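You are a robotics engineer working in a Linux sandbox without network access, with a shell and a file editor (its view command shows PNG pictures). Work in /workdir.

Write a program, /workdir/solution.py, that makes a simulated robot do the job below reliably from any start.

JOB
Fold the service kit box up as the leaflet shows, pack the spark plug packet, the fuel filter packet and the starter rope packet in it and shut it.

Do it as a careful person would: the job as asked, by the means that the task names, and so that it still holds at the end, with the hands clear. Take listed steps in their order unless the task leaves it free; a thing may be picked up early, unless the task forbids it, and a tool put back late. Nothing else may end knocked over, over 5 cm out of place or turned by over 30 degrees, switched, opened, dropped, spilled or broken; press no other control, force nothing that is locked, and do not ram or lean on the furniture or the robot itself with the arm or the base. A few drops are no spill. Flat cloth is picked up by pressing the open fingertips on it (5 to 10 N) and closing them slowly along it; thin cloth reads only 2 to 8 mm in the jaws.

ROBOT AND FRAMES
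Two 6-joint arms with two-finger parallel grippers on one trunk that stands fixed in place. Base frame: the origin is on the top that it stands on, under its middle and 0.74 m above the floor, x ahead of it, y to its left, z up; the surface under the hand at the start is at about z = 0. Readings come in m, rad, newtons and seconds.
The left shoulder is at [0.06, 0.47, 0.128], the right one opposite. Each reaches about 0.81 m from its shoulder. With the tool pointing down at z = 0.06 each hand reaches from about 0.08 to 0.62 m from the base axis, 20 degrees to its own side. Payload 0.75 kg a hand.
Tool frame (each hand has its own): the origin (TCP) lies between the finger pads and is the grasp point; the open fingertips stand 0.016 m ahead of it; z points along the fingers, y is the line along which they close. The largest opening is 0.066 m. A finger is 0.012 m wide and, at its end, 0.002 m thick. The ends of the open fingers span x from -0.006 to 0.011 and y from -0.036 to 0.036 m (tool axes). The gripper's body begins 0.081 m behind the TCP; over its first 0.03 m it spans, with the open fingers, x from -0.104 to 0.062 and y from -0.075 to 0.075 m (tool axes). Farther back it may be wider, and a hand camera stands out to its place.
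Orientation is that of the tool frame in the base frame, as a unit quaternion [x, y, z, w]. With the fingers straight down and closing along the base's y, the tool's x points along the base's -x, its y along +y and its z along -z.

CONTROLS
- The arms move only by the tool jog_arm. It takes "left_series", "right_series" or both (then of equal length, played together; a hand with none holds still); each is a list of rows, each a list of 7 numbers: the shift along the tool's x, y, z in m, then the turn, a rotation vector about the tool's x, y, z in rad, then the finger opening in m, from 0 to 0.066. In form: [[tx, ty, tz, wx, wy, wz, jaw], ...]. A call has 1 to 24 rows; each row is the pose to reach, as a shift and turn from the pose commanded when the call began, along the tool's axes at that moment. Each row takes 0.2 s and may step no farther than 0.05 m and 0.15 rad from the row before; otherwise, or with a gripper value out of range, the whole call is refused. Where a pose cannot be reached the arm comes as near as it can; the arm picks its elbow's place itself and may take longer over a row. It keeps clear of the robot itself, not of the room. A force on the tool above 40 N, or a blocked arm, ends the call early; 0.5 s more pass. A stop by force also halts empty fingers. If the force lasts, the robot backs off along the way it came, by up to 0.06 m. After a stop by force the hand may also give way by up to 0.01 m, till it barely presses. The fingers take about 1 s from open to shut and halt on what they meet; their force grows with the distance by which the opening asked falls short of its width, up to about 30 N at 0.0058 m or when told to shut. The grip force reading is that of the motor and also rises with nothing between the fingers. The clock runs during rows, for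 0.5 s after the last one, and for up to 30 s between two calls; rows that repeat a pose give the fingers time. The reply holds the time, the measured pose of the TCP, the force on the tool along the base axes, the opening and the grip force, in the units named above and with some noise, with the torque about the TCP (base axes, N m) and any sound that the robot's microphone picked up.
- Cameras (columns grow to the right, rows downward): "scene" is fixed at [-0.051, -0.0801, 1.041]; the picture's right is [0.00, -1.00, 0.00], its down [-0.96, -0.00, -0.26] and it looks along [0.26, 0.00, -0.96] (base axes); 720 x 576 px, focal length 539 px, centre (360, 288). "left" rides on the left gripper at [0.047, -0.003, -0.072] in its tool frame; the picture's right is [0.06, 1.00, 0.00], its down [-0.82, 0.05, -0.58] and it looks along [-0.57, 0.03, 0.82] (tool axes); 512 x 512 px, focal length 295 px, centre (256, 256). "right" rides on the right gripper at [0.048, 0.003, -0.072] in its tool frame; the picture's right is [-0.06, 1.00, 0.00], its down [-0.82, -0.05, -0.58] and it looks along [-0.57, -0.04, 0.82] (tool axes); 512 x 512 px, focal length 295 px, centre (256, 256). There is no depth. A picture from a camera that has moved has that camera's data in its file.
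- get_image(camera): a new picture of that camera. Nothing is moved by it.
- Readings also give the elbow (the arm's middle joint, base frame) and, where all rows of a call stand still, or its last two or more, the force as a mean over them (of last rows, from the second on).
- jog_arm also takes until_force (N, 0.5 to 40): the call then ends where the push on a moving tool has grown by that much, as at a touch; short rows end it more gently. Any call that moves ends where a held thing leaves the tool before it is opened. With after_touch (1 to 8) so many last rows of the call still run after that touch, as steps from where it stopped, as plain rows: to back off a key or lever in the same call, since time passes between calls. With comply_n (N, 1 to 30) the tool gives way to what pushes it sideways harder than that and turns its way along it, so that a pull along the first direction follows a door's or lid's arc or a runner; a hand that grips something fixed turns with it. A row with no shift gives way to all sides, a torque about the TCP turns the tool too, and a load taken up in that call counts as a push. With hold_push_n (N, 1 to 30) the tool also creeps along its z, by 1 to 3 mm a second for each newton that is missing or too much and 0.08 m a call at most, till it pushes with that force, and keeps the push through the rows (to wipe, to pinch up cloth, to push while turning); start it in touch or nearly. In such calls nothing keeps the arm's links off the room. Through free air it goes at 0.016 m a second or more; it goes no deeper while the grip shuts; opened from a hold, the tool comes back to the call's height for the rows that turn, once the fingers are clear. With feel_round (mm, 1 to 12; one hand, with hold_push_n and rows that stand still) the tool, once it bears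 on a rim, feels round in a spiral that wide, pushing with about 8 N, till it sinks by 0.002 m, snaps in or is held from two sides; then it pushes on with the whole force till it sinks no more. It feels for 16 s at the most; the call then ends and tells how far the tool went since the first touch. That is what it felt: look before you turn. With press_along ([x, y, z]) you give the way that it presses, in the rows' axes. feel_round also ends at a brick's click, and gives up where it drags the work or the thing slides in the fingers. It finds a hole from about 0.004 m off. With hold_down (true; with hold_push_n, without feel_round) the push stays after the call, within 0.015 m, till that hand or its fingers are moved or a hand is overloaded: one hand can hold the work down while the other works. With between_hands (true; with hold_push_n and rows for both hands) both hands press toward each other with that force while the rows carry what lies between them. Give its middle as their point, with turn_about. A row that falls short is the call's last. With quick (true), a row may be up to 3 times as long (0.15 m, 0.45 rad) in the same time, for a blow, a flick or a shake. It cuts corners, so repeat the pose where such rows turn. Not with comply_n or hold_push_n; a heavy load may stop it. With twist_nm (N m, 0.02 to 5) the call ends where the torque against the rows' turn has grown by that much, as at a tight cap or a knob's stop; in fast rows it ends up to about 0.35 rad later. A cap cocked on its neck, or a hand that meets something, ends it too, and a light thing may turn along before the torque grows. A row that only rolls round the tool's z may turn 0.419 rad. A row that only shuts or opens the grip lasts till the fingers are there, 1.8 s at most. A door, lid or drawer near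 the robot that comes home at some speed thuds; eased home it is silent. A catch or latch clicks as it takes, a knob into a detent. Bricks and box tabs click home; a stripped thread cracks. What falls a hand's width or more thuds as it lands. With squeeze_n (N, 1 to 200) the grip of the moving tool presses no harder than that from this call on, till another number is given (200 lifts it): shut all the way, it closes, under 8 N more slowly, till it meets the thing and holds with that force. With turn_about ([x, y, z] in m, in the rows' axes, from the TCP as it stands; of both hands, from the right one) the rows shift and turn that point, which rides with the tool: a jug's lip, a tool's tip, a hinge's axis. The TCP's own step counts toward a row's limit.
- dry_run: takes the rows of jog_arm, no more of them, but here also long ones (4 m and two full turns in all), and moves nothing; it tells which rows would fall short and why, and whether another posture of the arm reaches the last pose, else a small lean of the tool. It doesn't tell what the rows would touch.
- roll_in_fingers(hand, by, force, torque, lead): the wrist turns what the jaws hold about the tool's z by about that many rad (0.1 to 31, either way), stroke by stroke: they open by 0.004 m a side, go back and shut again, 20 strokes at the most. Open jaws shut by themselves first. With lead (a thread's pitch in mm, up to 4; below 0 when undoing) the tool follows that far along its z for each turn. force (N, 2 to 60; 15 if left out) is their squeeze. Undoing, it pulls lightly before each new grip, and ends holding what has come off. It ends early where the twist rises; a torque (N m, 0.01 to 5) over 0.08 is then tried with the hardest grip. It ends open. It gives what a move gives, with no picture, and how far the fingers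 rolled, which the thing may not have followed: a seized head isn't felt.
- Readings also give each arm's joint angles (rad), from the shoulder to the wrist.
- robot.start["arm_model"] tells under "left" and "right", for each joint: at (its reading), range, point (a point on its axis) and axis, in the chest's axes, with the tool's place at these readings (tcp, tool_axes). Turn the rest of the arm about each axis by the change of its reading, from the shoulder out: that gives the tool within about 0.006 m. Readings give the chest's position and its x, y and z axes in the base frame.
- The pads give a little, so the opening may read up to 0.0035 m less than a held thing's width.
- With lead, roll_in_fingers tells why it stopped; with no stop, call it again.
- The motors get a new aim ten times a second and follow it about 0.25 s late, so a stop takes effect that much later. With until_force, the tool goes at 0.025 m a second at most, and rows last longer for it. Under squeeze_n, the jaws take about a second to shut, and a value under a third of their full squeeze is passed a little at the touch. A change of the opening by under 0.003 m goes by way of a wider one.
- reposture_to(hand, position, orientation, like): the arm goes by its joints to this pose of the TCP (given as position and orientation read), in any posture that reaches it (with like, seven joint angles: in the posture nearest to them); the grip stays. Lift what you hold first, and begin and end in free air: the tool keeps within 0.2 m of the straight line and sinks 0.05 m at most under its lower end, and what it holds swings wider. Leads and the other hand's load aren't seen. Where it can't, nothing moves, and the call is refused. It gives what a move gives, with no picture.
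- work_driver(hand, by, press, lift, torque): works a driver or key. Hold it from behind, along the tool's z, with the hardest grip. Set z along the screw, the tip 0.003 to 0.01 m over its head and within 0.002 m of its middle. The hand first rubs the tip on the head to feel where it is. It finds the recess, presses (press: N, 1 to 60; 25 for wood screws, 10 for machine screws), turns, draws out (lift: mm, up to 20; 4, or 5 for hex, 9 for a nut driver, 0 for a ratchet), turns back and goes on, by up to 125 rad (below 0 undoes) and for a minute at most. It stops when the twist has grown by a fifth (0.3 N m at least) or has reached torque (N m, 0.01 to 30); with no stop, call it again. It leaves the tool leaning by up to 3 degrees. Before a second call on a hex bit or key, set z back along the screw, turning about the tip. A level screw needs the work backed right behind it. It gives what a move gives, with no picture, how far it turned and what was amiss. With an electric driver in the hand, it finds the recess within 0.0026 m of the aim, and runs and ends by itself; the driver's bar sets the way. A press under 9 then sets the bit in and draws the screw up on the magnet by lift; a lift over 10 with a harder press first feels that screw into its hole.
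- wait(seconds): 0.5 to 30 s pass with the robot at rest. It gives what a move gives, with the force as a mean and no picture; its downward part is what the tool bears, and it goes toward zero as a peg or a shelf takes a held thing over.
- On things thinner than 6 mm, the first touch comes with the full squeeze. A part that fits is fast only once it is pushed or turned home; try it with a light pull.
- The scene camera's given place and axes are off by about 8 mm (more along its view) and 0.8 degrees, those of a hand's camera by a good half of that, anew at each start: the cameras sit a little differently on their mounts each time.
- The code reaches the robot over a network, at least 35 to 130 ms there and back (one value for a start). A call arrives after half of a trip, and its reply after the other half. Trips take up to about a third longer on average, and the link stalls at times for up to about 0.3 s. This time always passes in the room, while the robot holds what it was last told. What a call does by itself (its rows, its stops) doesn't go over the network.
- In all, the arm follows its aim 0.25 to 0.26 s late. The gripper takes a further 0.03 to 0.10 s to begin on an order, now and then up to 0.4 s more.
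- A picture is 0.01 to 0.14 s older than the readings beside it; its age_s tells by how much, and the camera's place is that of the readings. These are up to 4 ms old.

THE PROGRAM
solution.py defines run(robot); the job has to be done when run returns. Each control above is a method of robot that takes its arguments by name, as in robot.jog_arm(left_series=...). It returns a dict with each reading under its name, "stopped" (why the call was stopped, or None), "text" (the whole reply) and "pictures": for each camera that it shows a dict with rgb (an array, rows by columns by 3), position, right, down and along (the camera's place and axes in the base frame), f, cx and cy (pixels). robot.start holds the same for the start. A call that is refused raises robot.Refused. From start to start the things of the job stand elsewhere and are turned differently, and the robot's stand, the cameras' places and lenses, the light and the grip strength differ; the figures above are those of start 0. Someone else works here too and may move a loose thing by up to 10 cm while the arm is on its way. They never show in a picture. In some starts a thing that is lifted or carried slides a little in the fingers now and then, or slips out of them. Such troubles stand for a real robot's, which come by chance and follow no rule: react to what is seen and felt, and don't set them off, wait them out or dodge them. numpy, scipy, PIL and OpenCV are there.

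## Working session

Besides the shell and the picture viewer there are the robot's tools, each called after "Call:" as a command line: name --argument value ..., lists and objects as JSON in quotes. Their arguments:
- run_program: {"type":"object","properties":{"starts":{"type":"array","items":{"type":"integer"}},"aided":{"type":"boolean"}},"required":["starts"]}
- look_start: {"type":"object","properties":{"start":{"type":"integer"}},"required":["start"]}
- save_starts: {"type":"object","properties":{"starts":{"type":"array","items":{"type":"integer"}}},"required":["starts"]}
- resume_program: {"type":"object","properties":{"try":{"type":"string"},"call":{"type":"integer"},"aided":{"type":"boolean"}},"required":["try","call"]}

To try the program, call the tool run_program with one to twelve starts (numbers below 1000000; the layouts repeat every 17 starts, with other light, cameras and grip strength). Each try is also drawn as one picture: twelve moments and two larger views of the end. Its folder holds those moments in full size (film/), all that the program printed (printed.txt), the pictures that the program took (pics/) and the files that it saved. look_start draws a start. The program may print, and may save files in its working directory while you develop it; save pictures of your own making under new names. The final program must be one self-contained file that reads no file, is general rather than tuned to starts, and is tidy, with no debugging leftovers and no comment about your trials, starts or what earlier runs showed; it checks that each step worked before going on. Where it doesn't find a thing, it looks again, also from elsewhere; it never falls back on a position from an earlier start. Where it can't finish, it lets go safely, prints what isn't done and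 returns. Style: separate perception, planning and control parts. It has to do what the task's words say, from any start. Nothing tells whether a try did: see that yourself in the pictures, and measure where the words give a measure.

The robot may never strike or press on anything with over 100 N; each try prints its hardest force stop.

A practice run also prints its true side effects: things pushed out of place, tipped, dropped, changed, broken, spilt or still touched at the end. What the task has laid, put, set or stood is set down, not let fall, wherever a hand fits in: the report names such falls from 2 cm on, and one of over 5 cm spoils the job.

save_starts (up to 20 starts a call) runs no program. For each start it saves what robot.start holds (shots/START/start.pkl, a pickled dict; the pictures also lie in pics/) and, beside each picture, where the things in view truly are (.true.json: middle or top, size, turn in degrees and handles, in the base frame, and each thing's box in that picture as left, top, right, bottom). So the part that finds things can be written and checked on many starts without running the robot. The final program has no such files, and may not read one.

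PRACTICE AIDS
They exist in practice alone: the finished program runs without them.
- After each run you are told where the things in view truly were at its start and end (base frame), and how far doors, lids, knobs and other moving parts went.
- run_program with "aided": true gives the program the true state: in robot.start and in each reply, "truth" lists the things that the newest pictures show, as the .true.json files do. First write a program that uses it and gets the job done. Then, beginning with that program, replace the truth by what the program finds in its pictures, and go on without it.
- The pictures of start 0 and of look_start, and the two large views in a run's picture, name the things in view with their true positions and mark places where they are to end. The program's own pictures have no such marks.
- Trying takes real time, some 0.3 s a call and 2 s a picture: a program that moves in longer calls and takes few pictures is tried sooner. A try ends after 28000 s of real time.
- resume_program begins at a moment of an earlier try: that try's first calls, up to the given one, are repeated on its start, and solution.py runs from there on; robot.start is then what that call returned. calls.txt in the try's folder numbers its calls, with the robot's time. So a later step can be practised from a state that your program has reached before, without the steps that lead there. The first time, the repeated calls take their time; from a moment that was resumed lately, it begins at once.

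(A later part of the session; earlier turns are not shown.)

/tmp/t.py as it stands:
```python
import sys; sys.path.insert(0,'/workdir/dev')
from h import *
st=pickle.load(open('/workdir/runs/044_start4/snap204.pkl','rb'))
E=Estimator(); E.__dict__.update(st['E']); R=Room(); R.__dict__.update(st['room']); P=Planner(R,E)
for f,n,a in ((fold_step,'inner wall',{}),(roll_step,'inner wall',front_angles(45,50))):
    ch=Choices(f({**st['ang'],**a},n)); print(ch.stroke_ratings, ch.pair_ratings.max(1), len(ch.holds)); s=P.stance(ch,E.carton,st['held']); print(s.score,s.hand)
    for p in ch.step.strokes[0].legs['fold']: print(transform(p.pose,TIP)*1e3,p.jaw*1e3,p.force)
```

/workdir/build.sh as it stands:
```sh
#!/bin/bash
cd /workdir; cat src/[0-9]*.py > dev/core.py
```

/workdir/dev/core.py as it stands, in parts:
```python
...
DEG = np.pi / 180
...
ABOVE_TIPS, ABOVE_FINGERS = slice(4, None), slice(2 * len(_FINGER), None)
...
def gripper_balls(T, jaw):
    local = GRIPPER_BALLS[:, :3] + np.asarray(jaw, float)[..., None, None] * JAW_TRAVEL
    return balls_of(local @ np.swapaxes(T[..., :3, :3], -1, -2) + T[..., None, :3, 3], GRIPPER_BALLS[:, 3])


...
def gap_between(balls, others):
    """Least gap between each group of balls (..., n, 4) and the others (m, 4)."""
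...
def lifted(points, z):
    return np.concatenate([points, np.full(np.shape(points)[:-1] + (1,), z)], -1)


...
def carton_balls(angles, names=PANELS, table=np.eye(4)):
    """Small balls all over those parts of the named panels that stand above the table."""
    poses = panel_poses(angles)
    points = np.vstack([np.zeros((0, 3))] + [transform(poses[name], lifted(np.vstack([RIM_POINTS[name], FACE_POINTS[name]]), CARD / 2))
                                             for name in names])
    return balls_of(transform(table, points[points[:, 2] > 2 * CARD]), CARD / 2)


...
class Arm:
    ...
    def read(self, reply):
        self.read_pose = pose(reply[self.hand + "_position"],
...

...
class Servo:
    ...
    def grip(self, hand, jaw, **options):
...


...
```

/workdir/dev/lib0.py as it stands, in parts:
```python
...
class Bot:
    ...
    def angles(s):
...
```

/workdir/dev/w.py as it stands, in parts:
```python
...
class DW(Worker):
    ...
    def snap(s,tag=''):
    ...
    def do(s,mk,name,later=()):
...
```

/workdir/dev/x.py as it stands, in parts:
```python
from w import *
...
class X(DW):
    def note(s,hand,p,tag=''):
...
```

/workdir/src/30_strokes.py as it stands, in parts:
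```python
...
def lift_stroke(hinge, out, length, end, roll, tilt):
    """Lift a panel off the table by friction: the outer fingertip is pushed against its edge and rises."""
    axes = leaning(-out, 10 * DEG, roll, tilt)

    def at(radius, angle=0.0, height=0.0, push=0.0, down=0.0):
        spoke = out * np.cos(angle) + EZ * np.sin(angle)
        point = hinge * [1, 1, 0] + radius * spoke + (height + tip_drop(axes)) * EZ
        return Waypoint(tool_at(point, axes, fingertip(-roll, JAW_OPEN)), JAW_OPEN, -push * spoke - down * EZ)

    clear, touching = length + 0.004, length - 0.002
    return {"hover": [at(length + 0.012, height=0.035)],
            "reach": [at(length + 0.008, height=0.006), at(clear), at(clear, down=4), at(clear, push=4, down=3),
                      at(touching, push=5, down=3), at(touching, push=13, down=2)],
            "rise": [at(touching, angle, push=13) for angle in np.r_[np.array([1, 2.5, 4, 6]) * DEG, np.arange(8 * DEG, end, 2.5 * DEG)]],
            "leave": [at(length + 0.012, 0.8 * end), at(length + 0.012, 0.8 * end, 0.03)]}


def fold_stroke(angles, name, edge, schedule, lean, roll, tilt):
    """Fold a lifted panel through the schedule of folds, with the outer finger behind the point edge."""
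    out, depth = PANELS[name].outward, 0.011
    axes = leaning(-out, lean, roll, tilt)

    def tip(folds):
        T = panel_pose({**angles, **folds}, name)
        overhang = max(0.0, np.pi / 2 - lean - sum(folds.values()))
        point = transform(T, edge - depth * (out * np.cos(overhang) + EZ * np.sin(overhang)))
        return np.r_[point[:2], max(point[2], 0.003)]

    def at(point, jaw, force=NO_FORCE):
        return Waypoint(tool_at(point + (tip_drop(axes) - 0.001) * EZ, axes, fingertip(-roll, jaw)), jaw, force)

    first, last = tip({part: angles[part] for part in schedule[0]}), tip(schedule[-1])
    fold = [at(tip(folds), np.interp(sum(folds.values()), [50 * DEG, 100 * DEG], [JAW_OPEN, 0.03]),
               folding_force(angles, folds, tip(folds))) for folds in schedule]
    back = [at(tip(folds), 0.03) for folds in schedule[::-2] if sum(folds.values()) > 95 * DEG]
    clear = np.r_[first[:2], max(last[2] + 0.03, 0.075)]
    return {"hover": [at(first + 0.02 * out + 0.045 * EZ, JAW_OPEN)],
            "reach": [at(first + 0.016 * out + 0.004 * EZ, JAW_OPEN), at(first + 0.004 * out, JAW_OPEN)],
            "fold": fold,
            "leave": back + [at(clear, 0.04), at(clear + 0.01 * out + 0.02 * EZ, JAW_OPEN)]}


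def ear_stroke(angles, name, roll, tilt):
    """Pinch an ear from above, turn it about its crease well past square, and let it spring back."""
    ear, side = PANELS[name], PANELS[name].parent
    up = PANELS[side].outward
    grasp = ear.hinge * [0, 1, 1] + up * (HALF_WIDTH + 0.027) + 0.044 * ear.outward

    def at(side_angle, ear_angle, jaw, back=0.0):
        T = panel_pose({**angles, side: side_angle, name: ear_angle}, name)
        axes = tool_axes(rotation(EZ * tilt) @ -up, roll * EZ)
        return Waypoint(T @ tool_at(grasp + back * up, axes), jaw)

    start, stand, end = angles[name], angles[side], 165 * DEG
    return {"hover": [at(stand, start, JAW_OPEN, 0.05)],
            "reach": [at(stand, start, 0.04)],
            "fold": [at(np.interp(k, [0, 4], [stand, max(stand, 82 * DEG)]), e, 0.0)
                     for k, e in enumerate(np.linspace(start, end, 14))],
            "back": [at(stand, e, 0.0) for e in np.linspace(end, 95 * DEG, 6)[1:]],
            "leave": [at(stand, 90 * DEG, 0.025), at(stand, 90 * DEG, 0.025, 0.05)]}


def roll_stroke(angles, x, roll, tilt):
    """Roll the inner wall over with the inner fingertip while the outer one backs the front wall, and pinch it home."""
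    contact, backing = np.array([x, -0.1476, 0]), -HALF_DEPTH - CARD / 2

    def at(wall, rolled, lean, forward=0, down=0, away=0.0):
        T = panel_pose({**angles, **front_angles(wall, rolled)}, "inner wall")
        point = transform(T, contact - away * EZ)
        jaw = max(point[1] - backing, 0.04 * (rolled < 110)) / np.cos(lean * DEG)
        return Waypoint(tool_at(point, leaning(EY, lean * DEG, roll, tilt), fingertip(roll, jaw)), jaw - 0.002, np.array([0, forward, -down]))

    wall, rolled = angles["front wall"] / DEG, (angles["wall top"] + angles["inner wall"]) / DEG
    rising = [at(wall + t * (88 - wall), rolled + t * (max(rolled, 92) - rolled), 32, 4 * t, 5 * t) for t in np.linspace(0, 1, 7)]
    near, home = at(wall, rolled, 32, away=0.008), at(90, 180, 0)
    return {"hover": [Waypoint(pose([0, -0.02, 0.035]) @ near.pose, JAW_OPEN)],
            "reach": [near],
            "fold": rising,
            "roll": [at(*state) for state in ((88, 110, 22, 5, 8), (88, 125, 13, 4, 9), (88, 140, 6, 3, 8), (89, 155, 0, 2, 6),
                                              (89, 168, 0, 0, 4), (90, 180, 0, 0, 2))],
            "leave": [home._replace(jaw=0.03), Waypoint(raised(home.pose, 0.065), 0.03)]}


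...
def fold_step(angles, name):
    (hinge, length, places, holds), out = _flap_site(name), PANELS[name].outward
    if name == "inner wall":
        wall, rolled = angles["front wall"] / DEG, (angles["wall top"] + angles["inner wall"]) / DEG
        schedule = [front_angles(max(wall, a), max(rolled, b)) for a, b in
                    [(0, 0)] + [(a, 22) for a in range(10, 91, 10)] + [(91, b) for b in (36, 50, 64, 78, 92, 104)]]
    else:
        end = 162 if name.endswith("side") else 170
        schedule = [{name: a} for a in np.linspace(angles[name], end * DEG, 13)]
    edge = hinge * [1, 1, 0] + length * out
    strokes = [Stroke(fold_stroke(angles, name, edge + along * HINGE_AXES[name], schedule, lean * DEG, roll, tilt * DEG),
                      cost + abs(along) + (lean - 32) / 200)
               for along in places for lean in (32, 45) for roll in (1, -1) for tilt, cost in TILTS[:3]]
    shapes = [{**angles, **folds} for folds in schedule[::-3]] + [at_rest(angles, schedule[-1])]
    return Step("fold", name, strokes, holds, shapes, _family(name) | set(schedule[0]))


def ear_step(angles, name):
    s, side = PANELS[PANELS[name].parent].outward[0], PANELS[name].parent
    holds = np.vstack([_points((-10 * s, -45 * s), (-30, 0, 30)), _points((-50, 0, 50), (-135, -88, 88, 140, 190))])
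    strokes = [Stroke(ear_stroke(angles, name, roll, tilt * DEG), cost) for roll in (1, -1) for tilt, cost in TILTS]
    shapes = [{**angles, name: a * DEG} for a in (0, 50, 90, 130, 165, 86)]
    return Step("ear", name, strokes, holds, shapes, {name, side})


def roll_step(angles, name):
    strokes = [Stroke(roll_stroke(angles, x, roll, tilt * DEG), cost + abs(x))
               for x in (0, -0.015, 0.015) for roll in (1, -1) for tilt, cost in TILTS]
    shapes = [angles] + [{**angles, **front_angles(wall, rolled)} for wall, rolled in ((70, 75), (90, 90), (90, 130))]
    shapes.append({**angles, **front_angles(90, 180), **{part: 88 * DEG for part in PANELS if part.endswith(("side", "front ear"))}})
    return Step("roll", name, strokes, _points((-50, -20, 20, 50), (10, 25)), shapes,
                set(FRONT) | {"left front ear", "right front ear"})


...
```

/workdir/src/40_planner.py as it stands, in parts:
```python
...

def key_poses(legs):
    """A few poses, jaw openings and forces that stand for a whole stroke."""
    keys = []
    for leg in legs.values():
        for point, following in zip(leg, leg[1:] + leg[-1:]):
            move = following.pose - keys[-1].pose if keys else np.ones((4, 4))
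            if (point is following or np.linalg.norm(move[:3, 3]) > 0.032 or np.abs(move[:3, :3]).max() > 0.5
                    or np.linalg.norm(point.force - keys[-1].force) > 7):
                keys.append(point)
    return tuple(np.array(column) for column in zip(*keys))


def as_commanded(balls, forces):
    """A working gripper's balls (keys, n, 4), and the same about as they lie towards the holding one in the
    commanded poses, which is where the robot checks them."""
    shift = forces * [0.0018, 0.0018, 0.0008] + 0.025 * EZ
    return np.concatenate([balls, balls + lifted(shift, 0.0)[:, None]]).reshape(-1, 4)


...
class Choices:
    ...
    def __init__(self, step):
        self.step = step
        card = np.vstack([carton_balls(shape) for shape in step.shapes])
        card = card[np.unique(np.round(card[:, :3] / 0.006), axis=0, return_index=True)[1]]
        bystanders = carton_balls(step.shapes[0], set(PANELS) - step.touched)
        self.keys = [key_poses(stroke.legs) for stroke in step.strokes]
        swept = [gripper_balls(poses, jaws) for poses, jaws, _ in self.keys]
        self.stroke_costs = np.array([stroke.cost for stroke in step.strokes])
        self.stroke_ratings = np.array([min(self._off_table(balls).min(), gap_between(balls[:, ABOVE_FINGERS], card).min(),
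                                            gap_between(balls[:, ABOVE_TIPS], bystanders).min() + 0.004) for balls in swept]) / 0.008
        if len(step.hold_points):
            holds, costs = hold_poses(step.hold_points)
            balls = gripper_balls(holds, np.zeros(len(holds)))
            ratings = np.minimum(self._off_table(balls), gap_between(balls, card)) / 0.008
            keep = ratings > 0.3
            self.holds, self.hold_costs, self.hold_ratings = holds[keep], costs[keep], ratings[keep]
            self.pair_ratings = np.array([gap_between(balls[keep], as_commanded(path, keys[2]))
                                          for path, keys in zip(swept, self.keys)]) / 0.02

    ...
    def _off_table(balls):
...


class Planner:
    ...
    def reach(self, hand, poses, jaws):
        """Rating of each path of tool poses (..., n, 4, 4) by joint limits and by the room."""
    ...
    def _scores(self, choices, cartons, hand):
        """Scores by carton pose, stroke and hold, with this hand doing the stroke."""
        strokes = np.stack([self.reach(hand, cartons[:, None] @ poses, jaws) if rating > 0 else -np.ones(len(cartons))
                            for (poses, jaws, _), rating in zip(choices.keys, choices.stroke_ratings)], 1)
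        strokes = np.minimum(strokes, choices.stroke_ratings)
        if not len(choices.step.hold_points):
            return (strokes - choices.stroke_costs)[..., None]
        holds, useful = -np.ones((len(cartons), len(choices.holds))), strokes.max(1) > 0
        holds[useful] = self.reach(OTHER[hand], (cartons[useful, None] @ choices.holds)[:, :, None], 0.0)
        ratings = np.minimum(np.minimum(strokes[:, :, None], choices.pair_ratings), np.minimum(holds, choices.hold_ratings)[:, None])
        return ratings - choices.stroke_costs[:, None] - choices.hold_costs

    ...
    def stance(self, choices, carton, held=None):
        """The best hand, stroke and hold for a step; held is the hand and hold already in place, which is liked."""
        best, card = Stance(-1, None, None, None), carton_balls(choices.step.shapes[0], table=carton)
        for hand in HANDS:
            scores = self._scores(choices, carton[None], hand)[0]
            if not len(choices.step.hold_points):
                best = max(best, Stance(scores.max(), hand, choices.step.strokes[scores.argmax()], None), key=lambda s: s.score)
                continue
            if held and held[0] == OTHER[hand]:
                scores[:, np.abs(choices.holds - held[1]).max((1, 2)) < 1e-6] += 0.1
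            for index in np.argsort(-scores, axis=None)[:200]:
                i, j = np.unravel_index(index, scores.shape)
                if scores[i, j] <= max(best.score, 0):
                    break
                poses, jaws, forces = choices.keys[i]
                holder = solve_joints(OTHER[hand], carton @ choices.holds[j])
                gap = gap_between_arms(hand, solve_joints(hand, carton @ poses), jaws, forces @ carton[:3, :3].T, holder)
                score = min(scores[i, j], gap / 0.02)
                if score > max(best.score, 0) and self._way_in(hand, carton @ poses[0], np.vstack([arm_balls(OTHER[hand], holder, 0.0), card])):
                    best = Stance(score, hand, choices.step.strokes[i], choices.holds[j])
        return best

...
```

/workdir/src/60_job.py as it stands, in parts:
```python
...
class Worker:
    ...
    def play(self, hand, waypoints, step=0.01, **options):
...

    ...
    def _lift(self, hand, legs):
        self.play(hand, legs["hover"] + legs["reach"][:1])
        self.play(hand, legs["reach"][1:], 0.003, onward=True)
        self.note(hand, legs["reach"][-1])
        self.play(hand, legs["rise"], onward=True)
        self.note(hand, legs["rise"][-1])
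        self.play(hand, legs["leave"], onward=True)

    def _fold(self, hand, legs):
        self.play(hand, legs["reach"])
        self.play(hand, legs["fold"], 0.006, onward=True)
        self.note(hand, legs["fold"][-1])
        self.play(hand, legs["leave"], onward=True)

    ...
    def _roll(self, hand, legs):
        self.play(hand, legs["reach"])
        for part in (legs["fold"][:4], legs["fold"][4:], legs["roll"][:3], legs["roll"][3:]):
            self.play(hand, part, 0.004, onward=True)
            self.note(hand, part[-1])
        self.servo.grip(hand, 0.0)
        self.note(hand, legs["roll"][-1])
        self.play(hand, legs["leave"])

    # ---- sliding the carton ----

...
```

```bash
cd /workdir
python3 - <<'EOF'
p='/workdir/src/40_planner.py'; s=open(p).read()
a=s.index('def key_poses('); b=s.index('def as_commanded(')
s=s[:a]+'''Keys = namedtuple("Keys", "poses jaws forces stages")


def key_poses(legs, shape_count):
    """A few waypoints that stand for a whole stroke, each with the number of the carton's shape at that moment."""
    keys = []
    for name, leg in legs.items():
        stages = np.linspace(*{"work": (0, shape_count - 2), "leave": (shape_count - 1,) * 2}.get(name, (0, 0)), len(leg))
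        for point, stage in zip(leg, stages):
            move = point.pose - keys[-1][0] if keys else np.ones((4, 4))
            if (point is leg[-1] or np.linalg.norm(move[:3, 3]) > 0.028 or np.abs(move[:3, :3]).max() > 0.45
                    or np.linalg.norm(point.force - keys[-1][2]) > 7):
                keys.append((*point, round(stage)))
    return Keys(*(np.array(column) for column in zip(*keys)))


'''+s[b:]
s=s.replace('''        card = np.vstack([carton_balls(shape) for shape in step.shapes])
        card = card[np.unique''','''        shapes = [carton_balls(shape) for shape in step.shapes]
        card = np.vstack(shapes)
        card = card[np.unique''')
s=s.replace('''        self.keys = [key_poses(stroke.legs) for stroke in step.strokes]
        swept = [gripper_balls(poses, jaws) for poses, jaws, _ in self.keys]''','''        self.keys = [key_poses(stroke.legs, len(shapes)) for stroke in step.strokes]
        swept = [gripper_balls(keys.poses, keys.jaws) for keys in self.keys]''')
s=s.replace('''        self.stroke_ratings = np.array([min(self._off_table(balls).min(), gap_between(balls[:, ABOVE_FINGERS], card).min(),
                                            gap_between(balls[:, ABOVE_TIPS], bystanders).min() + 0.004) for balls in swept]) / 0.008''',
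'''        self.stroke_ratings = np.array([min(self._off_table(path).min(), gap_between(path[:, ABOVE_TIPS], bystanders).min() + 0.004,
                                            *(gap_between(balls[ABOVE_FINGERS], shapes[stage]) for balls, stage in zip(path, keys.stages)))
                                        for path, keys in zip(swept, self.keys)]) / 0.008''')
s=s.replace("as_commanded(path, keys[2])","as_commanded(path, keys.forces)")
s=s.replace('''self.reach(hand, cartons[:, None] @ poses, jaws) if rating > 0 else -np.ones(len(cartons))
                            for (poses, jaws, _), rating in''','''self.reach(hand, cartons[:, None] @ keys.poses, keys.jaws) if rating > 0 else -np.ones(len(cartons))
                            for keys, rating in''')
s=s.replace("poses, jaws, forces = choices.keys[i]","poses, jaws, forces, _ = choices.keys[i]")
open(p,'w').write(s)
p='/workdir/src/30_strokes.py'; s=open(p).read()
s=s.replace('"rise": [at(touching','"work": [at(touching').replace('"fold": fold,','"work": fold,')
s=s.replace('''            "fold": [at(np.interp(k, [0, 4], [stand, max(stand, 82 * DEG)]), e, 0.0)
                     for k, e in enumerate(np.linspace(start, end, 14))],
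            "back": [at(stand, e, 0.0) for e in np.linspace(end, 95 * DEG, 6)[1:]],
            "leave": [at(stand, 90 * DEG, 0.025), at(stand, 90 * DEG, 0.025, 0.05)]}''','''            "work": [at(np.interp(k, [0, 4], [stand, square]), e, 0.0) for k, e in enumerate(np.linspace(start, end, 14))],
            "back": [at(square, e, 0.0) for e in np.linspace(end, 95 * DEG, 6)[1:]],
            "leave": [at(square, 90 * DEG, 0.025), at(square, 90 * DEG, 0.025, 0.05)]}''')
s=s.replace("start, stand, end = angles[name], angles[side], 165 * DEG","start, stand, square, end = angles[name], angles[side], 90 * DEG, 165 * DEG")
s=s.replace('''            "fold": rising,
            "roll": [at(*state) for state in ((88, 110, 22, 5, 8), (88, 125, 13, 4, 9), (88, 140, 6, 3, 8), (89, 155, 0, 2, 6),
                                              (89, 168, 0, 0, 4), (90, 180, 0, 0, 2))],''','''            "work": rising + [at(*state) for state in ((88, 110, 22, 5, 8), (88, 125, 13, 4, 9), (88, 140, 6, 3, 8),
                                                       (89, 155, 0, 2, 6), (89, 168, 0, 0, 4), (90, 180, 0, 0, 2))],''')
s=s.replace("shapes = [{**angles, **folds} for folds in schedule[::-3]] + [at_rest","shapes = [{**angles, **folds} for folds in schedule[::3]] + [at_rest")
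s=s.replace("shapes = [{**angles, name: a * DEG} for a in (0, 50, 90, 130, 165, 86)]","shapes = [{**angles, name: a} for a in np.r_[np.linspace(angles[name], 165 * DEG, 6), 84 * DEG]]")
s=s.replace("for wall, rolled in ((70, 75), (90, 90), (90, 130))]","for wall, rolled in ((66, 72), (88, 92), (88, 140), (90, 180))]")
open(p,'w').write(s)
p='/workdir/src/60_job.py'; s=open(p).read()
s=s.replace('legs["rise"]','legs["work"]').replace('legs["fold"]','legs["work"]')
a=s.index('        for part in (legs["work"][:4]'); b=s.index('        self.play(hand, legs["leave"])\n\n    # ---- sliding')
s=s[:a]+'''        self.play(hand, legs["work"], 0.004, onward=True)
        self.servo.grip(hand, 0.0)
        self.note(hand, legs["work"][-1])
'''+s[b:]
open(p,'w').write(s)
EOF
./build.sh; sed -i "s/legs\['fold'\]/legs['work'][:0]/" /tmp/t.py; python3 /tmp/t.py; cat > solution.py <<'EOF'
import sys; sys.path.insert(0,'/workdir/dev')
from x import *
class Y(X):
    def _fold(s,hand,legs):
        s.play(hand, legs["reach"]); L=legs['work']
        for a,b in ((0,9),(9,11),(11,13),(13,16)):
            s.play(hand,L[a:b],0.006,onward=True); s.note(hand,L[a:b][-1])
        s.play(hand,legs['leave'],onward=True)
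    def _roll(s,hand,legs):
        s.snap('hover'); s.play(hand, legs["reach"]); L=legs['work']
        for a,b in ((0,4),(4,7),(7,9),(9,10),(10,11),(11,12),(12,13)):
            s.play(hand,L[a:b],0.004,onward=True); s.note(hand,L[a:b][-1])
        s.servo.grip(hand,0.0); s.note(hand,L[-1]); s.snap('pinched')
        s.play(hand,legs['leave'])
def run(robot):
    d=Y(robot,('044_start4',204))
    d.do(fold_step,'inner wall'); d.snap()
    d.do(roll_step,'inner wall'); d.snap()
EOF
```

```text
[ 0.  -0.4 -0.1  0.  -0.1 -0.4 -0.5 -0.9 -0.6 -0.5 -0.6 -0.9 -0.  -0.7 -0.1  0.  -0.4 -0.3 -0.5 -1.2 -0.6 -0.5 -1.  -1.1  0.  -0.3 -0.4 -0.  -0.1 -0.7 -0.5 -1.1 -1.  -0.5 -0.6 -1.2] [1.2 1.4 1.4 1.2 1.4 1.4 1.4 1.5 1.5 1.4 1.5 1.5 1.7 2.2 1.2 1.7 2.2 1.2 1.9 2.3 1.6 1.9 2.3 1.6 1.7 1.2 2.2 1.7 1.2 2.2 1.9 1.6 2.3 1.9 1.6 2.3] 50
-1 None
[ 4.   3.6  1.6  1.2 -0.7  3.9  1.2  3.6 -0.9  1.5  3.7  3.3  1.8 -0.1 -0.7  4.   1.5  4.4 -1.2  3.   4.   4.2  1.7  2.8 -0.8  3.5  1.5  3.3 -0.7  0.1] [0.4 1.7 1.5 2.1 2.1 0.4 1.5 1.7 2.1 2.1 0.7 1.1 2.2 1.6 2.7 1.  0.8 2.1 1.6 2.7 1.  2.1 0.8 2.7 1.6 0.7 2.2 1.1 2.7 1.6] 135
0.4851028416894941 right
```

```bash
cd /workdir && ls && wc -l src/*.py dev/*.py && cat solution.py
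```

```text
build.sh
dev
geo.py
pics
runs
shots
solution.py
src
start0
v
   363 src/10_geometry.py
   258 src/20_perception.py
   214 src/30_strokes.py
   317 src/40_planner.py
   183 src/50_servo.py
   151 src/60_job.py
    68 dev/ba.py
    28 dev/cal.py
    16 dev/cg.py
  1486 dev/core.py
   151 dev/ex.py
    17 dev/f2.py
    16 dev/fing.py
    14 dev/fr.py
    47 dev/h.py
    21 dev/kfit.py
    18 dev/kfit2.py
     8 dev/kfit3.py
    24 dev/kfit4.py
    30 dev/kin0.py
    27 dev/kp.py
     9 dev/kp2.py
    12 dev/lg.py
    61 dev/lib0.py
     9 dev/mont.py
    30 dev/ov.py
    17 dev/t_est.py
    19 dev/t_plan.py
    10 dev/t_plan2.py
    44 dev/w.py
    11 dev/x.py
  3679 total
import sys; sys.path.insert(0,'/workdir/dev')
from x import *
class Y(X):
    def _fold(s,hand,legs):
        s.play(hand, legs["reach"]); L=legs['work']
        for a,b in ((0,9),(9,11),(11,13),(13,16)):
            s.play(hand,L[a:b],0.006,onward=True); s.note(hand,L[a:b][-1])
        s.play(hand,legs['leave'],onward=True)
    def _roll(s,hand,legs):
        s.snap('hover'); s.play(hand, legs["reach"]); L=legs['work']
        for a,b in ((0,4),(4,7),(7,9),(9,10),(10,11),(11,12),(12,13)):
            s.play(hand,L[a:b],0.004,onward=True); s.note(hand,L[a:b][-1])
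        s.servo.grip(hand,0.0); s.note(hand,L[-1]); s.snap('pinched')
        s.play(hand,legs['leave'])
def run(robot):
    d=Y(robot,('044_start4',204))
    d.do(fold_step,'inner wall'); d.snap()
    d.do(roll_step,'inner wall'); d.snap()
```

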